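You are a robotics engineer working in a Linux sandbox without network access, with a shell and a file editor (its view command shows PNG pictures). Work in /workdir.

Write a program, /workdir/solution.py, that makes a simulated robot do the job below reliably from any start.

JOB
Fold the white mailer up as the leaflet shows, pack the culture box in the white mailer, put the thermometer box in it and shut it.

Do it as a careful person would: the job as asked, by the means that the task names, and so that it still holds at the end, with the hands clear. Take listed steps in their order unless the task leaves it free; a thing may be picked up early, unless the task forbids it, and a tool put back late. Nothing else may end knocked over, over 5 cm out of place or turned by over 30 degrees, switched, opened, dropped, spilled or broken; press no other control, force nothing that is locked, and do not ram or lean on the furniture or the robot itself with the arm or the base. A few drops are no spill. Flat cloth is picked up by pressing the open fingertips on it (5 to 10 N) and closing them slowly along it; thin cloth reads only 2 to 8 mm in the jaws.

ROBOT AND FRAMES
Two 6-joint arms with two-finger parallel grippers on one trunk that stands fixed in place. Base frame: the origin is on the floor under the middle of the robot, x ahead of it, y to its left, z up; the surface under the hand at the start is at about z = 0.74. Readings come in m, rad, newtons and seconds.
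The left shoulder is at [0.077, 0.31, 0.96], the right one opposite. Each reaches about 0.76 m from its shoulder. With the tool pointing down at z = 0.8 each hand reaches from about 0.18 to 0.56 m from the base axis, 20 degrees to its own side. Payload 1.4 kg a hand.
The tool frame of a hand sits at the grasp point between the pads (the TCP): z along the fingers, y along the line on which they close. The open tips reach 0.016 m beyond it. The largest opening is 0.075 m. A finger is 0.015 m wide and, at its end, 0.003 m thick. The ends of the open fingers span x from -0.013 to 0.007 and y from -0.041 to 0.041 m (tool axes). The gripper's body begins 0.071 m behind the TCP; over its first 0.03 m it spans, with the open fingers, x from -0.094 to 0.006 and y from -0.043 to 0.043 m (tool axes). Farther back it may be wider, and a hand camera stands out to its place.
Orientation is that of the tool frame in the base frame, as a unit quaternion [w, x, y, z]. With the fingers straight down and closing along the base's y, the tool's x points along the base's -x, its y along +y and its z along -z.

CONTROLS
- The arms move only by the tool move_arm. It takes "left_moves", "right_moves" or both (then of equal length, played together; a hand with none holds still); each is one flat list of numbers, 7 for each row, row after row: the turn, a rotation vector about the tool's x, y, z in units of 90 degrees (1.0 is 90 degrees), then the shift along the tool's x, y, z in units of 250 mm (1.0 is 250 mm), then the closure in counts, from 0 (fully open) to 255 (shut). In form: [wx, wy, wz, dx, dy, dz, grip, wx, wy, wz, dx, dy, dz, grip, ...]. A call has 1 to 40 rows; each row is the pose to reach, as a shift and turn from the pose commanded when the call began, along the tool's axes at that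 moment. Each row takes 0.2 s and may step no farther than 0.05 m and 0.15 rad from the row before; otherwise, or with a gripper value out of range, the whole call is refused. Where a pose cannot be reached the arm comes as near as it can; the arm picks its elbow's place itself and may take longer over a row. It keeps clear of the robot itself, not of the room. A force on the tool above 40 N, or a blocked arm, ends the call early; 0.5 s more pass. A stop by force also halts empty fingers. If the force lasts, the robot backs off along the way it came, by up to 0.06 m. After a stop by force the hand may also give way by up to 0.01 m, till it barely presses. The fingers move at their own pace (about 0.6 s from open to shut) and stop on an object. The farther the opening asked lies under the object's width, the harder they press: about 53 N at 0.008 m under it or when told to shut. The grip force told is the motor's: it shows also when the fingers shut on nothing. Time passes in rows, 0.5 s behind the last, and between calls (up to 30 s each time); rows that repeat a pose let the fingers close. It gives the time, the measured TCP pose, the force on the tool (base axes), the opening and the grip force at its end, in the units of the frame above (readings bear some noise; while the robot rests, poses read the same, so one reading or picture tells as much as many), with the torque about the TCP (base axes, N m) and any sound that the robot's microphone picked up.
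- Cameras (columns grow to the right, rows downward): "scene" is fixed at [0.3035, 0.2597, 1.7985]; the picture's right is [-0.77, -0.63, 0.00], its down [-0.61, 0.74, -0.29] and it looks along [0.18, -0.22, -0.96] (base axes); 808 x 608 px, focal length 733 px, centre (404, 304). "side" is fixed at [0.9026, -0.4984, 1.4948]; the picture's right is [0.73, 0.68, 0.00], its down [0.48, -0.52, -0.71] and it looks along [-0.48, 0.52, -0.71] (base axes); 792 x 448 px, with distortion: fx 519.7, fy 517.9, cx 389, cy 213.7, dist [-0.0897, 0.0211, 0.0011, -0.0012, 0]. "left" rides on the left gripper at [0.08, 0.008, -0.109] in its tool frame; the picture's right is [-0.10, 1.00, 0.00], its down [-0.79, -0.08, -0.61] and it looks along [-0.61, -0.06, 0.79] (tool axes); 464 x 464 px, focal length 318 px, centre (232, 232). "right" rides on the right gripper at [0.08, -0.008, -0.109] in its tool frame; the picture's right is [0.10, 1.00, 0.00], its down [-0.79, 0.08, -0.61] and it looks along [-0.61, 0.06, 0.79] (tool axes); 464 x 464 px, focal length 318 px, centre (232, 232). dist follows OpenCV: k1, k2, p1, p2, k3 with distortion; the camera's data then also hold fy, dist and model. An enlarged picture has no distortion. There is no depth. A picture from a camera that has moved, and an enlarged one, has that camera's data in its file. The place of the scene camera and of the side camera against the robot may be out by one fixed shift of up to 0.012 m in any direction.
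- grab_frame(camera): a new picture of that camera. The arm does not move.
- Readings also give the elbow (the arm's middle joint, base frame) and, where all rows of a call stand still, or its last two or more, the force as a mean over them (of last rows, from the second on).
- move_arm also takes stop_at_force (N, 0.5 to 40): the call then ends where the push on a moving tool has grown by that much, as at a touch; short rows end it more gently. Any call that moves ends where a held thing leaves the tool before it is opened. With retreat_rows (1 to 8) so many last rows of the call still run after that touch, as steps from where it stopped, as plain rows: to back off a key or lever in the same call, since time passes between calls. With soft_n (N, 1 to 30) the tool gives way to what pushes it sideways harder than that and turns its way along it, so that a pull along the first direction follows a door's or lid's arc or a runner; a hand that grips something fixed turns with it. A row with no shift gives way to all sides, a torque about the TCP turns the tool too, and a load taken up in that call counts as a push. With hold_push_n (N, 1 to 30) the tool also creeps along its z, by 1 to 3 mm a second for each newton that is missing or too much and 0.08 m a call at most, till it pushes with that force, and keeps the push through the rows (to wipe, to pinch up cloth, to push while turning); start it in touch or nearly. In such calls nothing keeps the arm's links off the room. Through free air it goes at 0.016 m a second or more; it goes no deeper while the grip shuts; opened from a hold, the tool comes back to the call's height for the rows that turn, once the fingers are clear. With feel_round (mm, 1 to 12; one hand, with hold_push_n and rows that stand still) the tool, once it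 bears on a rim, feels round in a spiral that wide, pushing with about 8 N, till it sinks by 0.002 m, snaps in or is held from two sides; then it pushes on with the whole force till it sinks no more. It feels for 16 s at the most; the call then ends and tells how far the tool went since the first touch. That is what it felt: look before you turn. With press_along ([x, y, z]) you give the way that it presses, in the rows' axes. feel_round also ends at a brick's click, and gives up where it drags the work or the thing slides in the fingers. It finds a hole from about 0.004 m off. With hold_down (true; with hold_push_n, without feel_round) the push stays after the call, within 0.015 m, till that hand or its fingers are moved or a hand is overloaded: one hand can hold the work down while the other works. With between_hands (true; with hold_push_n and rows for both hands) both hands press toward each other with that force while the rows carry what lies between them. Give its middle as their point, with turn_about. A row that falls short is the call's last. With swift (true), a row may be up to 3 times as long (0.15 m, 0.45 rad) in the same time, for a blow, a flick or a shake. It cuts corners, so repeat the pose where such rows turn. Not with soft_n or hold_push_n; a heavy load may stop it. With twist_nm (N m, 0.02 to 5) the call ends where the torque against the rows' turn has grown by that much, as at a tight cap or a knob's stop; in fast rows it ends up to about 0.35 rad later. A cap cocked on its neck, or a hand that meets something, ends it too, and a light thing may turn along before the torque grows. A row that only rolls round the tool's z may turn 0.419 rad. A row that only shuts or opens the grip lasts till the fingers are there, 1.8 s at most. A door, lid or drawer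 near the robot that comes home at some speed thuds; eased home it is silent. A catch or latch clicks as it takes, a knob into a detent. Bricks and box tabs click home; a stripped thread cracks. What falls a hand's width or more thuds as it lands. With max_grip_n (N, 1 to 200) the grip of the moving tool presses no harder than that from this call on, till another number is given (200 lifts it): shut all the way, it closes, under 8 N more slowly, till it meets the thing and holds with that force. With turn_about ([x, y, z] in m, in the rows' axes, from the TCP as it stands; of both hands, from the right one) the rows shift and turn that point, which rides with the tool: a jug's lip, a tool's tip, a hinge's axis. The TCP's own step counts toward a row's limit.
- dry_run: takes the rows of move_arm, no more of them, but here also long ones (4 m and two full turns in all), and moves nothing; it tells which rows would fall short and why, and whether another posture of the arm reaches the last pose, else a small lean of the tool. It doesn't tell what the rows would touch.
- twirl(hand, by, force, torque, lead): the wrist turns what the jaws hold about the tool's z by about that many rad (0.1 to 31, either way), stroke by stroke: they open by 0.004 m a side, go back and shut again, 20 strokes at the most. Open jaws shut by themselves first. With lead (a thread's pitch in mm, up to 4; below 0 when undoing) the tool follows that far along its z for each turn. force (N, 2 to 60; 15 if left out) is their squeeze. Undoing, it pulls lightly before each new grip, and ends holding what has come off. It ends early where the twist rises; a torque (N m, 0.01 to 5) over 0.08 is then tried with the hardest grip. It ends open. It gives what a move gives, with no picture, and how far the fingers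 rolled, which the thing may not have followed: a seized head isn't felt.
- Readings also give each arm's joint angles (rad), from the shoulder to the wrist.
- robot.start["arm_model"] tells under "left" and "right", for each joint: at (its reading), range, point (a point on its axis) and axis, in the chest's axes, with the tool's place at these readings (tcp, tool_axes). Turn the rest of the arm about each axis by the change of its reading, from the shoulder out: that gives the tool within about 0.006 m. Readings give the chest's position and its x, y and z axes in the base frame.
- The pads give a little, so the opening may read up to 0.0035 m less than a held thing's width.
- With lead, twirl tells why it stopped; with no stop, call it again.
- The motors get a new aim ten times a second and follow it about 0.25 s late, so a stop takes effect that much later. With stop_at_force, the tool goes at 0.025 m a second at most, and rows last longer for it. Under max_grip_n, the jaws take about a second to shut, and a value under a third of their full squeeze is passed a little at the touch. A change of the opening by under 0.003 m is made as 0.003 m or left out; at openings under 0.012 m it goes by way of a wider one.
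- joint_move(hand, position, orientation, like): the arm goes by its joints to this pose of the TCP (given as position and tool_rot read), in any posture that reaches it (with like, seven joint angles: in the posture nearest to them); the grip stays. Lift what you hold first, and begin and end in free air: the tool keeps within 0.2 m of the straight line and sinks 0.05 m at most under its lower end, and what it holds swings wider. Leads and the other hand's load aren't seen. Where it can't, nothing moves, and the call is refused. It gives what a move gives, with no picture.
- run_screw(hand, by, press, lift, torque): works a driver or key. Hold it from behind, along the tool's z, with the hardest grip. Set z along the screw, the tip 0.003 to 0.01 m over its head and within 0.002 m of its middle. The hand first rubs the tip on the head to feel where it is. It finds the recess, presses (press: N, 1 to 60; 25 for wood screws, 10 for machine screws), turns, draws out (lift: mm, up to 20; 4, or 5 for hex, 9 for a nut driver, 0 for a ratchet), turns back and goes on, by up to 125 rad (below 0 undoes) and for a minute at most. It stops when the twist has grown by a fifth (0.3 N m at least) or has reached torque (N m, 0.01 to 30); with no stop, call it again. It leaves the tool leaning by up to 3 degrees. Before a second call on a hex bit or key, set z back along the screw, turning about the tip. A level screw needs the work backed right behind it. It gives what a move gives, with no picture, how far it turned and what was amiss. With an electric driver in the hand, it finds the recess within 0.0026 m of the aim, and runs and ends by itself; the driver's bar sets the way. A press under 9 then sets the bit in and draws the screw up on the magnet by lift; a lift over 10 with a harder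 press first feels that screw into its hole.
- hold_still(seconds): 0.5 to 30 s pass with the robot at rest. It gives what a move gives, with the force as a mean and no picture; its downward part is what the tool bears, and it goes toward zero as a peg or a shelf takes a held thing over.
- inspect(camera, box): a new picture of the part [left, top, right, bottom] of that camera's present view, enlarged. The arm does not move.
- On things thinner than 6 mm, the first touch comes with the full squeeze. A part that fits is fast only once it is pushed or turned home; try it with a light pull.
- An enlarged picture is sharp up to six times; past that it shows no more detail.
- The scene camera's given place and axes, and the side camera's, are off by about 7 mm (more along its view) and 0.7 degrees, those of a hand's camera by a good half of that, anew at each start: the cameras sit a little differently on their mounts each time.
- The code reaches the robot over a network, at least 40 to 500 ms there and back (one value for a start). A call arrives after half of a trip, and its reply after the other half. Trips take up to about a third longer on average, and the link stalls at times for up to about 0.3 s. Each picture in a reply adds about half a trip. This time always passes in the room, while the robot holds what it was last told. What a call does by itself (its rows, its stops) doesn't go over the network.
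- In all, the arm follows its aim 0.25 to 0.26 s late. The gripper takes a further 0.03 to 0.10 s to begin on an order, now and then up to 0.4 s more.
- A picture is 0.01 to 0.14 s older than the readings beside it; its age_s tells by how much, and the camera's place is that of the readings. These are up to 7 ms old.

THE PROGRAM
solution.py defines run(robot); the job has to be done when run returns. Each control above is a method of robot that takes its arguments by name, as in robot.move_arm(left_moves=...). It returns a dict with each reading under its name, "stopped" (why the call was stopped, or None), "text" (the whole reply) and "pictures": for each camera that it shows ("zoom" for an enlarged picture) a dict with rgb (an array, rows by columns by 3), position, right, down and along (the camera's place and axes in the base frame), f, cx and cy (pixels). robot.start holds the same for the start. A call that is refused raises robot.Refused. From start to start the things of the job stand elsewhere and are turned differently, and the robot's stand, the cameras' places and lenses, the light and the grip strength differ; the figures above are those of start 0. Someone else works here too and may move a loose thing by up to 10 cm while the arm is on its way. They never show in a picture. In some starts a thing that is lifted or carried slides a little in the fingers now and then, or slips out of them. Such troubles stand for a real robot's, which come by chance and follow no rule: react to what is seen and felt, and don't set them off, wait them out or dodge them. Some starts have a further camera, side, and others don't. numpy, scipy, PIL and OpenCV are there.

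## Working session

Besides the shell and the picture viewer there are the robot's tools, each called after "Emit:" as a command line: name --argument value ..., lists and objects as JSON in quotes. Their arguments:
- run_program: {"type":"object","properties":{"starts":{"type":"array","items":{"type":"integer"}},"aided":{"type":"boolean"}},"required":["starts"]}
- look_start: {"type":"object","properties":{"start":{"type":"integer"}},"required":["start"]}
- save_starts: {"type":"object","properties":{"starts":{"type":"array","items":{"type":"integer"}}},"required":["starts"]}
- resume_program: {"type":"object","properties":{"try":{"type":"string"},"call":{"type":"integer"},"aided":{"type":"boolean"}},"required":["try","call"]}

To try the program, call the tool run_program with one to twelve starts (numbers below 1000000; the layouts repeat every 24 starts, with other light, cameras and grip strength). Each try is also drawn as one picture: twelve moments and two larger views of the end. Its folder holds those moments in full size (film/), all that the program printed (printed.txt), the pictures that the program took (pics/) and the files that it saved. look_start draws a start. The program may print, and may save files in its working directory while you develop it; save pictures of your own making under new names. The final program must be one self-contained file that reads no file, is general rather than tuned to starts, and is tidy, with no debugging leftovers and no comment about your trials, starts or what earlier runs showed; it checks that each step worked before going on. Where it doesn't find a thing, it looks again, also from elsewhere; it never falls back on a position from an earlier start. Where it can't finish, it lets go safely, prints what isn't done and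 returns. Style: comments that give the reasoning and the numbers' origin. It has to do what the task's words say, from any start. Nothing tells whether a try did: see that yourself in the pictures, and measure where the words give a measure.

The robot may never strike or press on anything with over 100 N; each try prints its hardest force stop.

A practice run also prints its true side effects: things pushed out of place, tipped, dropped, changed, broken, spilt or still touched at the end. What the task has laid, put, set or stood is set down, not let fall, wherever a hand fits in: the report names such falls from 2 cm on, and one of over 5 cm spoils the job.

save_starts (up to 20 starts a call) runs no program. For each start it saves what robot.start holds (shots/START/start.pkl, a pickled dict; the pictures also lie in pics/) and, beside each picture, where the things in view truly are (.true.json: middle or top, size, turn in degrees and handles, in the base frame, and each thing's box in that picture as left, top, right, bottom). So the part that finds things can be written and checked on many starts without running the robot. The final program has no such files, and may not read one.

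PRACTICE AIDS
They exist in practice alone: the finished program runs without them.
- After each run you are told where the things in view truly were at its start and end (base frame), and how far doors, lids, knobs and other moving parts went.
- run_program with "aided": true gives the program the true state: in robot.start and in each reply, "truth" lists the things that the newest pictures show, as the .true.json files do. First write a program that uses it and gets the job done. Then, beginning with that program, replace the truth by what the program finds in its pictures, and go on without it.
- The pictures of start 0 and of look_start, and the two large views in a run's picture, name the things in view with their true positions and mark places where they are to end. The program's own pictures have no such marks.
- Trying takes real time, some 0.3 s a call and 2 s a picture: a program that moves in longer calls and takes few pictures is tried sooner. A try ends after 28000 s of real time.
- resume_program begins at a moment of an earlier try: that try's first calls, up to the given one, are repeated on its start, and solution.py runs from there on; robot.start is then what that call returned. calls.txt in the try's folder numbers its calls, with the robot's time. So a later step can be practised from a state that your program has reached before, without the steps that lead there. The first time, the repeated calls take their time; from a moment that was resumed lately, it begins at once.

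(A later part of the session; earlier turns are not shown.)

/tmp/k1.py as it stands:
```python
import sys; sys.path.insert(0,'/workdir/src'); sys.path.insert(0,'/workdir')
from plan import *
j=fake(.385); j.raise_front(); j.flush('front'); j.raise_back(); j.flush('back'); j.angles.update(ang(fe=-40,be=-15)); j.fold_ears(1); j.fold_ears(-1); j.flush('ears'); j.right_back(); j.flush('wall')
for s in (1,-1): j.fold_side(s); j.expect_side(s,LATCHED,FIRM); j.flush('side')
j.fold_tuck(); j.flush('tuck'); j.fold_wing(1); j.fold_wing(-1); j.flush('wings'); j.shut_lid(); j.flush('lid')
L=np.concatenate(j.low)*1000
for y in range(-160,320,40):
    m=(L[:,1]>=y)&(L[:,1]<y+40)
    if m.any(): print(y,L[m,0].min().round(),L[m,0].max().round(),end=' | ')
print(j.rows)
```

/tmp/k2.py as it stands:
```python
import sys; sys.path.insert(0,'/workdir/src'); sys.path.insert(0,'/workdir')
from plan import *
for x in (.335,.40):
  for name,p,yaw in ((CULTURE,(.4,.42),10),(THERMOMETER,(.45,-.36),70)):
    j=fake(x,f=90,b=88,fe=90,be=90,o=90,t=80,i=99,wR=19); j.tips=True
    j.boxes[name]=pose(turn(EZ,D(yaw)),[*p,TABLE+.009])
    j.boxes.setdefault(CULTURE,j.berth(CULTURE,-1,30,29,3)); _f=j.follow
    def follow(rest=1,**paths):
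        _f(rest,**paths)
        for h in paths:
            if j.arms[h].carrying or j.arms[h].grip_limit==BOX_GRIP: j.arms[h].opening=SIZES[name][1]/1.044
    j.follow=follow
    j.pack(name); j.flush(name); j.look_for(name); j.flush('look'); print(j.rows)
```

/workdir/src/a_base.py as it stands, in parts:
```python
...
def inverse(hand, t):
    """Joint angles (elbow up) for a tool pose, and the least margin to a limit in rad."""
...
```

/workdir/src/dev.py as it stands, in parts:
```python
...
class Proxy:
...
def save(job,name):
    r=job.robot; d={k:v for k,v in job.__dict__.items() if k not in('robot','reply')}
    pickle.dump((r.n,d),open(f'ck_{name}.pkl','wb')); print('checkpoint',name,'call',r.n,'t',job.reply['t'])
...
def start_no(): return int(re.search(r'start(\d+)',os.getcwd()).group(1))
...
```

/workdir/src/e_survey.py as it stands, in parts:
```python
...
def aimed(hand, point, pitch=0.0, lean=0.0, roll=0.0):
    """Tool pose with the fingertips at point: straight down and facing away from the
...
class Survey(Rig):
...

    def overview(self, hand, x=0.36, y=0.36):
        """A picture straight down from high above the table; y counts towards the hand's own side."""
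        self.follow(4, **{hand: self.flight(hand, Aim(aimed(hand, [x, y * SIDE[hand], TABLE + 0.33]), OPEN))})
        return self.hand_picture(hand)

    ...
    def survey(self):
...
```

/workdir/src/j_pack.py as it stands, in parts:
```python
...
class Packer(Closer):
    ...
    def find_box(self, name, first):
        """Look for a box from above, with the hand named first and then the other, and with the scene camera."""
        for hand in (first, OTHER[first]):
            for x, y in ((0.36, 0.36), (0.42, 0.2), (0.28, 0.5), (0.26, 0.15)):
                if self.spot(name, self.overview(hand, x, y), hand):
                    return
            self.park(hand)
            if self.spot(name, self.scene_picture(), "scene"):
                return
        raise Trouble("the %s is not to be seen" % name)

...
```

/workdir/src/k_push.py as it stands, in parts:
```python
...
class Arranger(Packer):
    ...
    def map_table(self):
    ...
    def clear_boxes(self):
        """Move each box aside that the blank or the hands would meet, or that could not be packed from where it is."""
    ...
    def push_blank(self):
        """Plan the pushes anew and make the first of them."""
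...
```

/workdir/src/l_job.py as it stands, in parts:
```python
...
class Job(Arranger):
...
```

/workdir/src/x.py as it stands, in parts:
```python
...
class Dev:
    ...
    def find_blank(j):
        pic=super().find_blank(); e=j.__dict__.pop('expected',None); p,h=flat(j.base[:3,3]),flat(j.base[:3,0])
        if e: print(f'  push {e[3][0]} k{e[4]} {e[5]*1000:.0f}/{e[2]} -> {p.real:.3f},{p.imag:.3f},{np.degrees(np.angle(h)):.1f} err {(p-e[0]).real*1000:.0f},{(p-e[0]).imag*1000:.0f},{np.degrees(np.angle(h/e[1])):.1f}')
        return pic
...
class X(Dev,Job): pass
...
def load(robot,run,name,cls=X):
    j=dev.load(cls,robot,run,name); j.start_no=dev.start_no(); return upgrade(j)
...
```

```bash
cd /workdir
cat > solution.py <<'EOF'
import sys; sys.path.insert(0,'/workdir/src')
from x import *
import time
def run(robot):
    t0=time.time()
    j=X(dev.Proxy(robot)); j.start_no=dev.start_no(); j.survey(); dev.save(j,'survey')
    j.map_table(); print('table',j.table.near,j.table.far,j.goal); dev.save(j,'map')
    j.clear_boxes(); dev.save(j,'clear')
    for n in range(3):
        j.push_blank(); j.find_blank()
    dev.save(j,'pushed')
    print('real',time.time()-t0,time.process_time())
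EOF
```

```text
(no output)
```

Emit:
run_program --starts '[0]' --aided true

```text
start 0: the program crashed; ended at 101 s after 52 calls; force stops 0; side effects: none; picture: runs/061_start0/film.png
truly, at the start (base frame, m): white mailer middle [0.52, -0.041, 0.741], turned 46.0 degrees; culture box middle [0.578, 0.298, 0.749], turned -119.0 degrees; white mailer inside top [0.517, -0.038, 0.743], turned 46.0 degrees; thermometer box middle [0.333, -0.321, 0.749], turned -74.0 degrees; white mailer left inner wall middle [0.378, -0.188, 0.741], turned to 0.0 degrees (shut 90.0, open 0.0); white mailer left wall top middle [0.402, -0.163, 0.741], turned to 0.0 degrees (shut 90.0, open 0.0); white mailer left outer wall middle [0.426, -0.138, 0.741], turned to 0.0 degrees (shut 90.0, open 0.0); white mailer left back ear middle [0.365, -0.069, 0.741], turned to 0.0 degrees (shut 90.0, open 0.0); white mailer left front ear middle [0.498, -0.196, 0.741], turned to -0.0 degrees (shut 90.0, open 0.0); white mailer left lid wing middle [0.306, 0.004, 0.741], turned to 0.0 degrees (shut 90.0, open 0.0); white mailer back wall middle [0.453, 0.024, 0.741], turned to -0.0 degrees (shut 90.0, open 0.0); white mailer front wall middle [0.587, -0.105, 0.741], turned to 0.0 degrees (shut 90.0, open 0.0); white mailer lid middle [0.387, 0.087, 0.741], turned to -0.0 degrees (shut 90.0, open 0.0); white mailer tuck flap middle [0.324, 0.148, 0.741], turned to -0.0 degrees (shut 90.0, open 0.0); white mailer right back ear middle [0.542, 0.115, 0.741], turned to 0.0 degrees (shut 90.0, open 0.0); white mailer right outer wall middle [0.613, 0.057, 0.741], turned to 0.0 degrees (shut 90.0, open 0.0)
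truly, at the end (base frame, m): white mailer middle [0.52, -0.041, 0.741], turned 46.0 degrees; culture box middle [0.578, 0.298, 0.749], turned -119.0 degrees; white mailer inside top [0.517, -0.038, 0.743], turned 46.0 degrees; thermometer box middle [0.333, -0.321, 0.749], turned -74.0 degrees
truly, parts that move: white mailer left inner wall turns from 90 (shut) to 0 (open) degrees: 0 at the start, 0 to 0 on the way, 0 at the end; white mailer left wall top turns from 90 (shut) to 0 (open) degrees: 0 at the start, 0 to 0 on the way, 0 at the end; white mailer left outer wall turns from 90 (shut) to 0 (open) degrees: 0 at the start, 0 to 0 on the way, 0 at the end; white mailer left back ear turns from 90 (shut) to 0 (open) degrees: 0 at the start, 0 to 0 on the way, 0 at the end; white mailer left front ear turns from 90 (shut) to 0 (open) degrees: -0 at the start, -0 to -0 on the way, -0 at the end; white mailer left lid wing turns from 90 (shut) to 0 (open) degrees: 0 at the start, 0 to 0 on the way, 0 at the end; white mailer back wall turns from 90 (shut) to 0 (open) degrees: -0 at the start, -0 to -0 on the way, -0 at the end; white mailer front wall turns from 90 (shut) to 0 (open) degrees: 0 at the start, 0 to 0 on the way, 0 at the end
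left 10 views 0.61
right 10 views 0.81
checkpoint survey call 51 t 99.6
!! reach -0.51 ('left', 9) of 10 call 53
Traceback (most recent call last):
  File "solution.py", line 7, in run
    j.map_table(); print('table',j.table.near,j.table.far,j.goal); dev.save(j,'map')
    ~~~~~~~~~~~^^
  File "/workdir/src/k_push.py", line 14, in map_table
    views.append((self.overview(hand), self.white[hand]))
                  ~~~~~~~~~~~~~^^^^^^
  File "/workdir/src/e_survey.py", line 114, in overview
    self.follow(4, **{hand: self.flight(hand, Aim(aimed(hand, [x, y * SIDE[hand], TABLE + 0.33]), OPEN))})
    ~~~~~~~~~~~^^^^^^^^^^^^^^^^^^^^^^^^^^^^^^^^^^^^^^^^^^^^^^^^^^^^^^^^^^^^^^^^^^^^^^^^^^^^^^^^^^^^^^^^^^^
  File "/workdir/src/x.py", line 88, in follow
    if not j.fake: return super().follow(rest,**paths)
                          ~~~~~~~~~~~~~~^^^^^^^^^^^^^^
  File "/workdir/src/d_rig.py", line 205, in follow
    wanted = [self.commands(self.arms[hand], path) for hand, path in paths.items()]
              ~~~~~~~~~~~~~^^^^^^^^^^^^^^^^^^^^^^^
  File "/workdir/src/d_rig.py", line 191, in commands
    need(margin > -0.03, "the %s hand cannot reach %s" % (arm.hand, np.round(aim.tip(), 3)))
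    ~~~~^^^^^^^^^^^^^^^^^^^^^^^^^^^^^^^^^^^^^^^^^^^^^^^^^^^^^^^^^^^^^^^^^^^^^^^^^^^^^^^^^^^^
  File "/workdir/src/d_rig.py", line 105, in need
    raise Trouble(otherwise)
d_rig.Trouble: the left hand cannot reach [0.3 0.5 1. ]
```

```bash
cd /workdir && cat > /tmp/o1.py <<'EOF'
import sys; sys.path.insert(0,'/workdir/src')
from e_survey import *
for h in (.2,.24,.27,.3,.33):
  print(h,end=': ')
  for x,y in ((.3,.36),(.36,.36),(.42,.2),(.28,.5),(.26,.15),(.36,.1)):
    for p in range(-10,60,2):
        if inverse('left',aimed('left',[x,y,TABLE+h],p))[1]>.12: break
    print((x,y),p,end=' ')
  print()
EOF
python /tmp/o1.py
```

```text
0.2: (0.3, 0.36) -10 (0.36, 0.36) -6 (0.42, 0.2) 0 (0.28, 0.5) -8 (0.26, 0.15) -10 (0.36, 0.1) -2 
0.24: (0.3, 0.36) -2 (0.36, 0.36) 2 (0.42, 0.2) 6 (0.28, 0.5) 2 (0.26, 0.15) -2 (0.36, 0.1) 6 
0.27: (0.3, 0.36) 6 (0.36, 0.36) 8 (0.42, 0.2) 12 (0.28, 0.5) 8 (0.26, 0.15) 6 (0.36, 0.1) 10 
0.3: (0.3, 0.36) 14 (0.36, 0.36) 14 (0.42, 0.2) 18 (0.28, 0.5) 14 (0.26, 0.15) 14 (0.36, 0.1) 16 
0.33: (0.3, 0.36) 22 (0.36, 0.36) 20 (0.42, 0.2) 22 (0.28, 0.5) 20 (0.26, 0.15) 20 (0.36, 0.1) 22 
```

```bash
cd /workdir && sed -i 's/def overview(self, hand, x=0.36, y=0.36)/def overview(self, hand, x=0.28, y=0.33)/; s/\[x, y \* SIDE\[hand\], TABLE + 0.33\]), OPEN/[x, y * SIDE[hand], TABLE + 0.24], 9), OPEN/; s/A picture straight down from high above the table;/A picture of the table from above and some 0.3 m ahead;/' src/e_survey.py && sed -i 's/((0.36, 0.36), (0.42, 0.2), (0.28, 0.5), (0.26, 0.15))/((0.28, 0.33), (0.42, 0.36), (0.26, 0.47), (0.3, 0.17))/' src/j_pack.py && cat > solution.py <<'EOF'
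import sys; sys.path.insert(0,'/workdir/src')
from x import *
import time
def run(robot):
    t0=time.time()
    j=load(robot,'061','survey')
    j.map_table(); print('table',j.table.near,j.table.far,j.goal); dev.save(j,'map')
    j.clear_boxes(); dev.save(j,'clear')
    for n in range(3):
        j.push_blank(); j.find_blank()
    dev.save(j,'pushed')
    print('real',time.time()-t0,time.process_time())
EOF
```

```text
(no output)
```

Emit:
resume_program --try "061_start0" --call 51 --aided true

```text
start 0: the program crashed; ended at 170 s after 37 calls; force stops 0; side effects: none; picture: runs/062_start0/film.png
truly, at the start (base frame, m): white mailer middle [0.52, -0.041, 0.741], turned 46.0 degrees; culture box middle [0.578, 0.298, 0.749], turned -119.0 degrees; white mailer inside top [0.517, -0.038, 0.743], turned 46.0 degrees; thermometer box middle [0.333, -0.321, 0.749], turned -74.0 degrees; white mailer left inner wall middle [0.378, -0.188, 0.741], turned to 0.0 degrees (shut 90.0, open 0.0); white mailer left wall top middle [0.402, -0.163, 0.741], turned to 0.0 degrees (shut 90.0, open 0.0); white mailer left outer wall middle [0.426, -0.138, 0.741], turned to 0.0 degrees (shut 90.0, open 0.0); white mailer left back ear middle [0.365, -0.069, 0.741], turned to 0.0 degrees (shut 90.0, open 0.0); white mailer left front ear middle [0.498, -0.196, 0.741], turned to -0.0 degrees (shut 90.0, open 0.0); white mailer left lid wing middle [0.306, 0.004, 0.741], turned to 0.0 degrees (shut 90.0, open 0.0); white mailer back wall middle [0.453, 0.024, 0.741], turned to -0.0 degrees (shut 90.0, open 0.0); white mailer front wall middle [0.587, -0.105, 0.741], turned to 0.0 degrees (shut 90.0, open 0.0); white mailer lid middle [0.387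, 0.087, 0.741], turned to -0.0 degrees (shut 90.0, open 0.0); white mailer tuck flap middle [0.324, 0.148, 0.741], turned to -0.0 degrees (shut 90.0, open 0.0); white mailer right back ear middle [0.542, 0.115, 0.741], turned to 0.0 degrees (shut 90.0, open 0.0); white mailer right outer wall middle [0.613, 0.057, 0.741], turned to 0.0 degrees (shut 90.0, open 0.0)
truly, at the end (base frame, m): white mailer middle [0.52, -0.041, 0.741], turned 46.0 degrees; culture box middle [0.533, 0.362, 0.749], turned 151.0 degrees; white mailer inside top [0.517, -0.038, 0.743], turned 46.0 degrees; thermometer box middle [0.324, -0.363, 0.749], turned -30.0 degrees; white mailer left inner wall middle [0.378, -0.188, 0.741], turned to 0.0 degrees (shut 90.0, open 0.0); white mailer left wall top middle [0.402, -0.163, 0.741], turned to 0.0 degrees (shut 90.0, open 0.0); white mailer left outer wall middle [0.426, -0.138, 0.741], turned to 0.0 degrees (shut 90.0, open 0.0); white mailer left front ear middle [0.498, -0.196, 0.741], turned to -0.0 degrees (shut 90.0, open 0.0); white mailer left back ear middle [0.365, -0.069, 0.741], turned to 0.0 degrees (shut 90.0, open 0.0); white mailer left lid wing middle [0.306, 0.004, 0.741], turned to 0.0 degrees (shut 90.0, open 0.0); white mailer front wall middle [0.587, -0.105, 0.741], turned to 0.0 degrees (shut 90.0, open 0.0); white mailer back wall middle [0.453, 0.024, 0.741], turned to -0.0 degrees (shut 90.0, open 0.0); white mailer lid middle [0.387, 0.087, 0.741], turned to -0.0 degrees (shut 90.0, open 0.0)
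truly, parts that move: white mailer left inner wall turns from 90 (shut) to 0 (open) degrees: 0 at the start, 0 to 0 on the way, 0 at the end; white mailer left wall top turns from 90 (shut) to 0 (open) degrees: 0 at the start, 0 to 0 on the way, 0 at the end; white mailer left outer wall turns from 90 (shut) to 0 (open) degrees: 0 at the start, 0 to 0 on the way, 0 at the end; white mailer left back ear turns from 90 (shut) to 0 (open) degrees: 0 at the start, 0 to 0 on the way, 0 at the end; white mailer left front ear turns from 90 (shut) to 0 (open) degrees: -0 at the start, -0 to -0 on the way, -0 at the end; white mailer left lid wing turns from 90 (shut) to 0 (open) degrees: 0 at the start, 0 to 0 on the way, 0 at the end; white mailer back wall turns from 90 (shut) to 0 (open) degrees: -0 at the start, -0 to -0 on the way, -0 at the end; white mailer front wall turns from 90 (shut) to 0 (open) degrees: 0 at the start, 0 to 0 on the way, 0 at the end
  box 8 therm held 164 1.00 slid [-2.2 -0.4  2.8] tilt 0
!! clearance 0 ('cam', 'plate', 18) of 19 call 87
call 87 TEXT ["right hand out of reach, approached as far as the arm can: row 13 (row 13: the arm would meet the robot's body; short by 0.006 m and 0.052 rad)"]
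Traceback (most recent call last):
  File "solution.py", line 8, in run
    j.clear_boxes(); dev.save(j,'clear')
    ~~~~~~~~~~~~~^^
  File "/workdir/src/k_push.py", line 58, in clear_boxes
    self.move_box(name, spot)
    ~~~~~~~~~~~~~^^^^^^^^^^^^
  File "/workdir/src/j_pack.py", line 173, in move_box
    self.set_down(name, hand, self.box_aim(name, end, self.carry(name, hand, end)), 0.01)
                                                      ~~~~~~~~~~^^^^^^^^^^^^^^^^^
  File "/workdir/src/j_pack.py", line 157, in carry
    self.go(hand, *(self.box_aim(name, t, held) for t in way), step=0.016, rest=2)
    ~~~~~~~^^^^^^^^^^^^^^^^^^^^^^^^^^^^^^^^^^^^^^^^^^^^^^^^^^^^^^^^^^^^^^^^^^^^^^^
  File "/workdir/src/d_rig.py", line 253, in go
    self.follow(rest, **{hand: through(self.arms[hand].goal, aims, step)})
    ~~~~~~~~~~~^^^^^^^^^^^^^^^^^^^^^^^^^^^^^^^^^^^^^^^^^^^^^^^^^^^^^^^^^^^
  File "/workdir/src/x.py", line 88, in follow
    if not j.fake: return super().follow(rest,**paths)
                          ~~~~~~~~~~~~~~^^^^^^^^^^^^^^
  File "/workdir/src/d_rig.py", line 208, in follow
    steps = self.play(list(paths), steps)
  File "/workdir/src/d_rig.py", line 236, in play
    self.take_over(hand)
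    ~~~~~~~~~~~~~~^^^^^^
  File "/workdir/src/d_rig.py", line 175, in take_over
    self.note(self.robot.joint_move(hand=hand, position=t[:3, 3].tolist(), orientation=[w, x, y, z],
              ~~~~~~~~~~~~~~~~~~~~~^^^^^^^^^^^^^^^^^^^^^^^^^^^^^^^^^^^^^^^^^^^^^^^^^^^^^^^^^^^^^^^^^
  File "/workdir/src/dev.py", line 9, in call
    s.n+=1; r=f(**a); s.last=r; s.recent=s.recent[-3:]+[r]
              ~^^^^^
Refused: it found no way there; nothing moved
```

```bash
cd /workdir && wc -l src/*.py && cat solution.py
```

```text
   139 src/a_base.py
   130 src/b_model.py
   225 src/c_see.py
   154 src/c_shape.py
   140 src/c_things.py
    85 src/clear.py
   297 src/d_rig.py
    45 src/dev.py
    41 src/dev0.py
   147 src/e_survey.py
   213 src/f_moves.py
   212 src/g_fold.py
    99 src/h_lid.py
    96 src/i_plan.py
   222 src/j_pack.py
    86 src/k_push.py
    13 src/kin0.py
    72 src/l_job.py
   115 src/plan.py
    10 src/t_blank.py
    22 src/t_cal.py
    32 src/t_cal2.py
    57 src/t_fing.py
     9 src/t_fr.py
    17 src/t_fr2.py
    18 src/t_grip.py
    12 src/t_kin.py
    15 src/t_shape.py
     5 src/t_util.py
   126 src/x.py
  2854 total
import sys; sys.path.insert(0,'/workdir/src')
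from x import *
import time
def run(robot):
    t0=time.time()
    j=load(robot,'061','survey')
    j.map_table(); print('table',j.table.near,j.table.far,j.goal); dev.save(j,'map')
    j.clear_boxes(); dev.save(j,'clear')
    for n in range(3):
        j.push_blank(); j.find_blank()
    dev.save(j,'pushed')
    print('real',time.time()-t0,time.process_time())
```

```bash
cd /workdir && cat src/a_base.py src/b_model.py
```

```text
import copy
import re

import cv2
import numpy as np
from scipy.optimize import least_squares
from scipy.spatial.transform import Rotation

HANDS = ("left", "right")
SIDE = {"left": 1.0, "right": -1.0}
OTHER = {"left": "right", "right": "left"}
EX, EY, EZ = np.eye(3)
TABLE = 0.74


def unit(v):
    v = np.asarray(v, float)
    return v / np.linalg.norm(v)


def turn(axis, angle):
    """Rotation matrix about a unit axis."""
    x, y, z = axis
    k = np.array([[0, -z, y], [z, 0, -x], [-y, x, 0]], float)
    return np.eye(3) + np.sin(angle) * k + (1 - np.cos(angle)) * (k @ k)


def rotmat(v):
    a = np.linalg.norm(v)
    return turn(np.asarray(v) / a, a) if a > 1e-12 else np.eye(3)


def rotvec(r):
    return Rotation.from_matrix(r).as_rotvec()


def pose(r=None, p=None):
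    t = np.eye(4)
    if r is not None:
        t[:3, :3] = r
    if p is not None:
        t[:3, 3] = p
    return t


def inv(t):
    return pose(t[:3, :3].T, -t[:3, :3].T @ t[:3, 3])


def apply(t, p):
    return np.asarray(p, float) @ t[:3, :3].T + t[:3, 3]


def twist(v):
    """Pose from six numbers: a rotation vector and a shift."""
    return pose(rotmat(v[:3]), v[3:6])


def about(point, axis, angle):
    r = turn(axis, angle)
    return pose(r, np.asarray(point, float) - r @ point)


def frame(z, x):
    """Tool axes with the fingers along z and the camera's side towards x."""
    z = unit(z)
    x = unit(np.asarray(x, float) - z * np.dot(x, z))
    return np.stack([x, np.cross(z, x), z], 1)


def blend(a, b, s):
    r = a[:3, :3] @ rotmat(s * rotvec(a[:3, :3].T @ b[:3, :3]))
    return pose(r, a[:3, 3] + s * (b[:3, 3] - a[:3, 3]))


def apart(a, b):
    """Distance and angle between two poses."""
    c = (np.trace(a[:3, :3].T @ b[:3, :3]) - 1) / 2
    return np.linalg.norm(a[:3, 3] - b[:3, 3]), np.arccos(np.clip(c, -1, 1))


def wrap(a):
    return (a + np.pi) % (2 * np.pi) - np.pi


# ---------------------------------------------------------------- the arms
# The links are those of robot.start["arm_model"], turned to the joint angles
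# Q_REF: upper arm upright, forearm level, fingers straight down.
Q_REF = np.array([0, 0, np.pi / 2, np.pi / 2, np.pi / 2, 0])
Q_MIN = np.array([-2.583, -1.536, 0.035, -1.536, 0.035, -2.059])
Q_MAX = np.array([3.019, 2.059, 3.054, 1.536, 3.107, 2.059])
R_DOWN = np.diag([-1.0, 1.0, -1.0])
WRIST_IN_TOOL = np.array([-0.044, 0.0, -0.1663])
UPPER, FORE, FORE_BEND = 0.264, np.hypot(0.245, 0.06), np.arctan2(0.06, 0.245)


def joint_lines(hand):
    s = SIDE[hand]
    points = np.array([[0.06, 0.3 * s, 0.96], [0.08, 0.3 * s, 0.96], [0.08, 0.3 * s, 1.224],
                       [0.325, 0.3 * s, 1.284], [0.325, 0.3 * s, 1.21], [0.325, 0.3 * s, 1.21]])
    axes = np.array([-s * EZ, EY, EY, EY, s * EX, s * EZ])
    return points, axes


LINES = {hand: joint_lines(hand) for hand in HANDS}


def forward(hand, q):
    """Tool pose, and the joints' points and axes, at the joint angles q."""
    points, axes = LINES[hand]
    r, p = np.eye(3), np.zeros(3)
    pts, axs = np.zeros((6, 3)), np.zeros((6, 3))
    for i in range(6):
        pts[i], axs[i] = r @ points[i] + p, r @ axes[i]
        r = r @ turn(axes[i], q[i] - Q_REF[i])
        p = pts[i] - r @ points[i]
    r = r @ R_DOWN
    return pose(r, pts[5] - r @ WRIST_IN_TOOL), pts, axs


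def inverse(hand, t):
    """Joint angles (elbow up) for a tool pose, and the least margin to a limit in rad."""
    s = SIDE[hand]
    w = apply(t, WRIST_IN_TOOL) - LINES[hand][0][0]
    yaw = np.arctan2(w[1], w[0])
    m = turn(EZ, -yaw) @ t[:3, :3] @ R_DOWN
    pitch = np.arctan2(m[0, 2], m[2, 2])
    lean = -np.arcsin(np.clip(m[1, 2], -1, 1))
    roll = np.arctan2(m[1, 0], m[1, 1])
    x = np.hypot(w[0], w[1]) - 0.02 + 0.074 * np.sin(pitch)
    z = w[2] + 0.074 * np.cos(pitch)
    d = np.hypot(x, z)
    spare = UPPER + FORE - d
    d = np.clip(d, 0.02, UPPER + FORE - 1e-6)
    q2 = np.arctan2(x, z) - np.arccos((UPPER ** 2 + d * d - FORE ** 2) / (2 * UPPER * d))
    q3 = np.pi - np.arccos((UPPER ** 2 + FORE ** 2 - d * d) / (2 * UPPER * FORE)) + FORE_BEND
    q = np.array([-s * yaw, q2, q3, pitch - q2 - q3 + np.pi, s * lean + np.pi / 2, s * roll])
    # A stretched elbow counts as a limit too: 0.01 m of spare reach is worth 0.1 rad.
    return q, min((q - Q_MIN).min(), (Q_MAX - q).min(), 10 * spare)
from a_base import *


# -------------------------------------------------------------- the mailer
# Mailer frame: origin in the middle of the floor panel's underside, x along the
# floor, y towards the lid. The outline (mm) was traced from a rectified picture
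# of the blank. Each panel is a stiff plate; its crease lies at half thickness.
BOARD = 0.003
FRONT_Y, SIDE_X, WALL = 0.0615, 0.1033, 0.063


def both_halves(half):
    """A polygon that is symmetric about x = 0, from its half at x > 0."""
    return half + [(-x, y) for x, y in reversed(half)]


def make_panels():
    """name: (parent, point on the crease, crease axis, outline), all in the flat blank."""
    notch = [(11.1, -124.7), (9.8, -119.4), (5.9, -115.4), (1.5, -114.0)]
    table = {
        "floor": (None, (0, 0), EX, both_halves([(103.3, -61.5), (103.3, 61.5)])),
        "front": ("floor", (0, -61.5), -EX, both_halves(notch[::-1] + [(101, -124.7), (101, -61.5)])),
        "back": ("floor", (0, 61.5), EX, both_halves([(101, 61.5), (101, 125.5)])),
        "lid": ("back", (0, 124.5), EX, both_halves([(93, 124.5), (93, 245.5)])),
        "tuck": ("lid", (0, 244.1), EX, both_halves(
            [(87.6, 244.1), (87.7, 280), (86, 288.4), (81.3, 295.3), (74.2, 300.1), (66, 302)])),
    }
    ear = [(100, 65.1), (154, 65.1), (157.9, 69), (157.9, 106.8), (133, 120.6), (100, 122.6)]
    tab = [(234.9, 20.3), (238, 22.5), (238, 42.3), (234.9, 44.6), (234.9, 55.9), (173, 58.7)]
    wing = [(92.2, 128.2), (101.5, 129.3), (110.3, 133.4), (119.3, 140.3), (128.9, 150.7),
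            (146.6, 178.5), (146.5, 219), (92.2, 238.6)]
    outer = [(103.3, 61.5), (109.7, 63.2), (167.5, 63.2)]
    for s in (1, -1):
        for name, parent, x, outline in [
                ("outer", "floor", 103.3, outer + [(x, -y) for x, y in outer[::-1]]),
                ("top", ("outer", s), 166.3, [(166.3, 58.7), (173, 58.7), (173, -58.7), (166.3, -58.7)]),
                ("inner", ("top", s), 173.0, tab + [(x, -y) for x, y in tab[::-1]]),
                ("front ear", "front", 100.0, [(x, -y) for x, y in ear]),
                ("back ear", "back", 100.0, ear),
                ("wing", "lid", 92.2, wing)]:
            table[name, s] = (parent, (s * x, 0), -s * EY, [(s * x, y) for x, y in outline])
    panels = {}
    for name, (parent, point, axis, outline) in table.items():
        outline = np.array(outline, float) / 1000
        after = np.roll(outline, -1, 0)
        if np.sum(outline[:, 0] * after[:, 1] - outline[:, 1] * after[:, 0]) < 0:
            outline = outline[::-1]
        panels[name] = (parent, np.array([point[0] / 1000, point[1] / 1000, BOARD / 2]), axis, outline)
    return panels


PANELS = make_panels()
CREASES = [name for name in PANELS if name != "floor"]
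SLOTS = [np.array([(x - 2.3, y + 13), (x + 2.3, y + 13), (x + 2.3, y - 13), (x - 2.3, y - 13)]) / 1000
         for x in (-97.2, 97.2) for y in (-32.5, 32.5)]


def panel_poses(base, angles):
    """For each panel, the pose that takes points of the flat blank to their places."""
    poses = {"floor": base}
    for name in CREASES:
        parent, point, axis, _ = PANELS[name]
        a = angles.get(name, 0.0)
        poses[name] = poses[parent] @ about(point, axis, a) if a else poses[parent]
    return poses


def panel_corners(base, angles):
    return [apply(t, np.pad(PANELS[name][3], ((0, 0), (0, 1)))) for name, t in panel_poses(base, angles).items()]


def inside(outline, pts):
    """Which of the points (..., 2) lie inside a polygon."""
    x, y = pts[..., 0], pts[..., 1]
    result = np.zeros(x.shape, bool)
    for (x0, y0), (x1, y1) in zip(outline, np.roll(outline, -1, 0)):
        if y0 != y1:
            result ^= ((y0 > y) != (y1 > y)) & (x < x0 + (y - y0) * (x1 - x0) / (y1 - y0))
    return result


def along_outline(outline, step):
    """Evenly spread points on a polygon, with the outward normals."""
    pts, normals = [], []
    for a, b in zip(outline, np.roll(outline, -1, 0)):
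        length = np.linalg.norm(b - a)
        if length < 0.004:
            continue
        n = max(1, int(round(length / step)))
        pts += [a + (b - a) * (i + 0.5) / n for i in range(n)]
        normals += [np.array([b[1] - a[1], a[0] - b[0]]) / length] * n
    return np.array(pts), np.array(normals)


def blank_outline(step):
    """Points and outward normals on the rim of the flat blank's upper face, slots included."""
    found = [along_outline(p[3], step) for p in PANELS.values()] + [along_outline(s, step) for s in SLOTS]
    pts, normals = (np.concatenate(c) for c in zip(*found))
    free = np.ones(len(pts), bool)
    for p in PANELS.values():
        free &= ~inside(p[3], pts + 0.0035 * normals)
    for s in SLOTS:
        free |= inside(s, pts + 0.0035 * normals)
    pts, normals = pts[free], normals[free]
    return np.c_[pts, np.full(len(pts), BOARD)], np.c_[normals, np.zeros(len(pts))]


# --------------------------------------------------------------- the hands
TIP_Z, OPEN = 0.016, 0.075


def box_corners(xs, ys, zs):
    return np.array([(x, y, z) for x in xs for y in ys for z in zs], float)


def hand_parts(opening):
    """Convex pieces of a hand (tool frame), measured in pictures of it from three sides."""
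    h = 500 * opening
    parts = []
    for s in (1, -1):
        # A finger is a wedge: (x from, x to, z, thickness) in mm.
        cuts = [(-6, 6.5, 16, 3), (-26, 6.5, -7, 7.5), (-66, 7, -42, 18), (-97, 7, -64, 24), (-97, 7, -73, 24)]
        for pair in zip(cuts, cuts[1:]):
            parts.append(np.concatenate([box_corners((a, b), (s * h, s * (h + t)), (z,)) for a, b, z, t in pair]))
    parts.append(box_corners((-98, 8), (-max(49, h + 24), max(49, h + 24)), (-96, -71)))
    parts.append(box_corners((-92, -12), (-32, 32), (-150, -96)))
    parts.append(box_corners((-78, -10), (-38, 38), (-215, -150)))
    parts.append(box_corners((-14, 80), (-14, 14), (-128, -114)))
    parts.append(box_corners((72, 108), (-22, 22), (-140, -104)))
    return [p / 1000 for p in parts]
```

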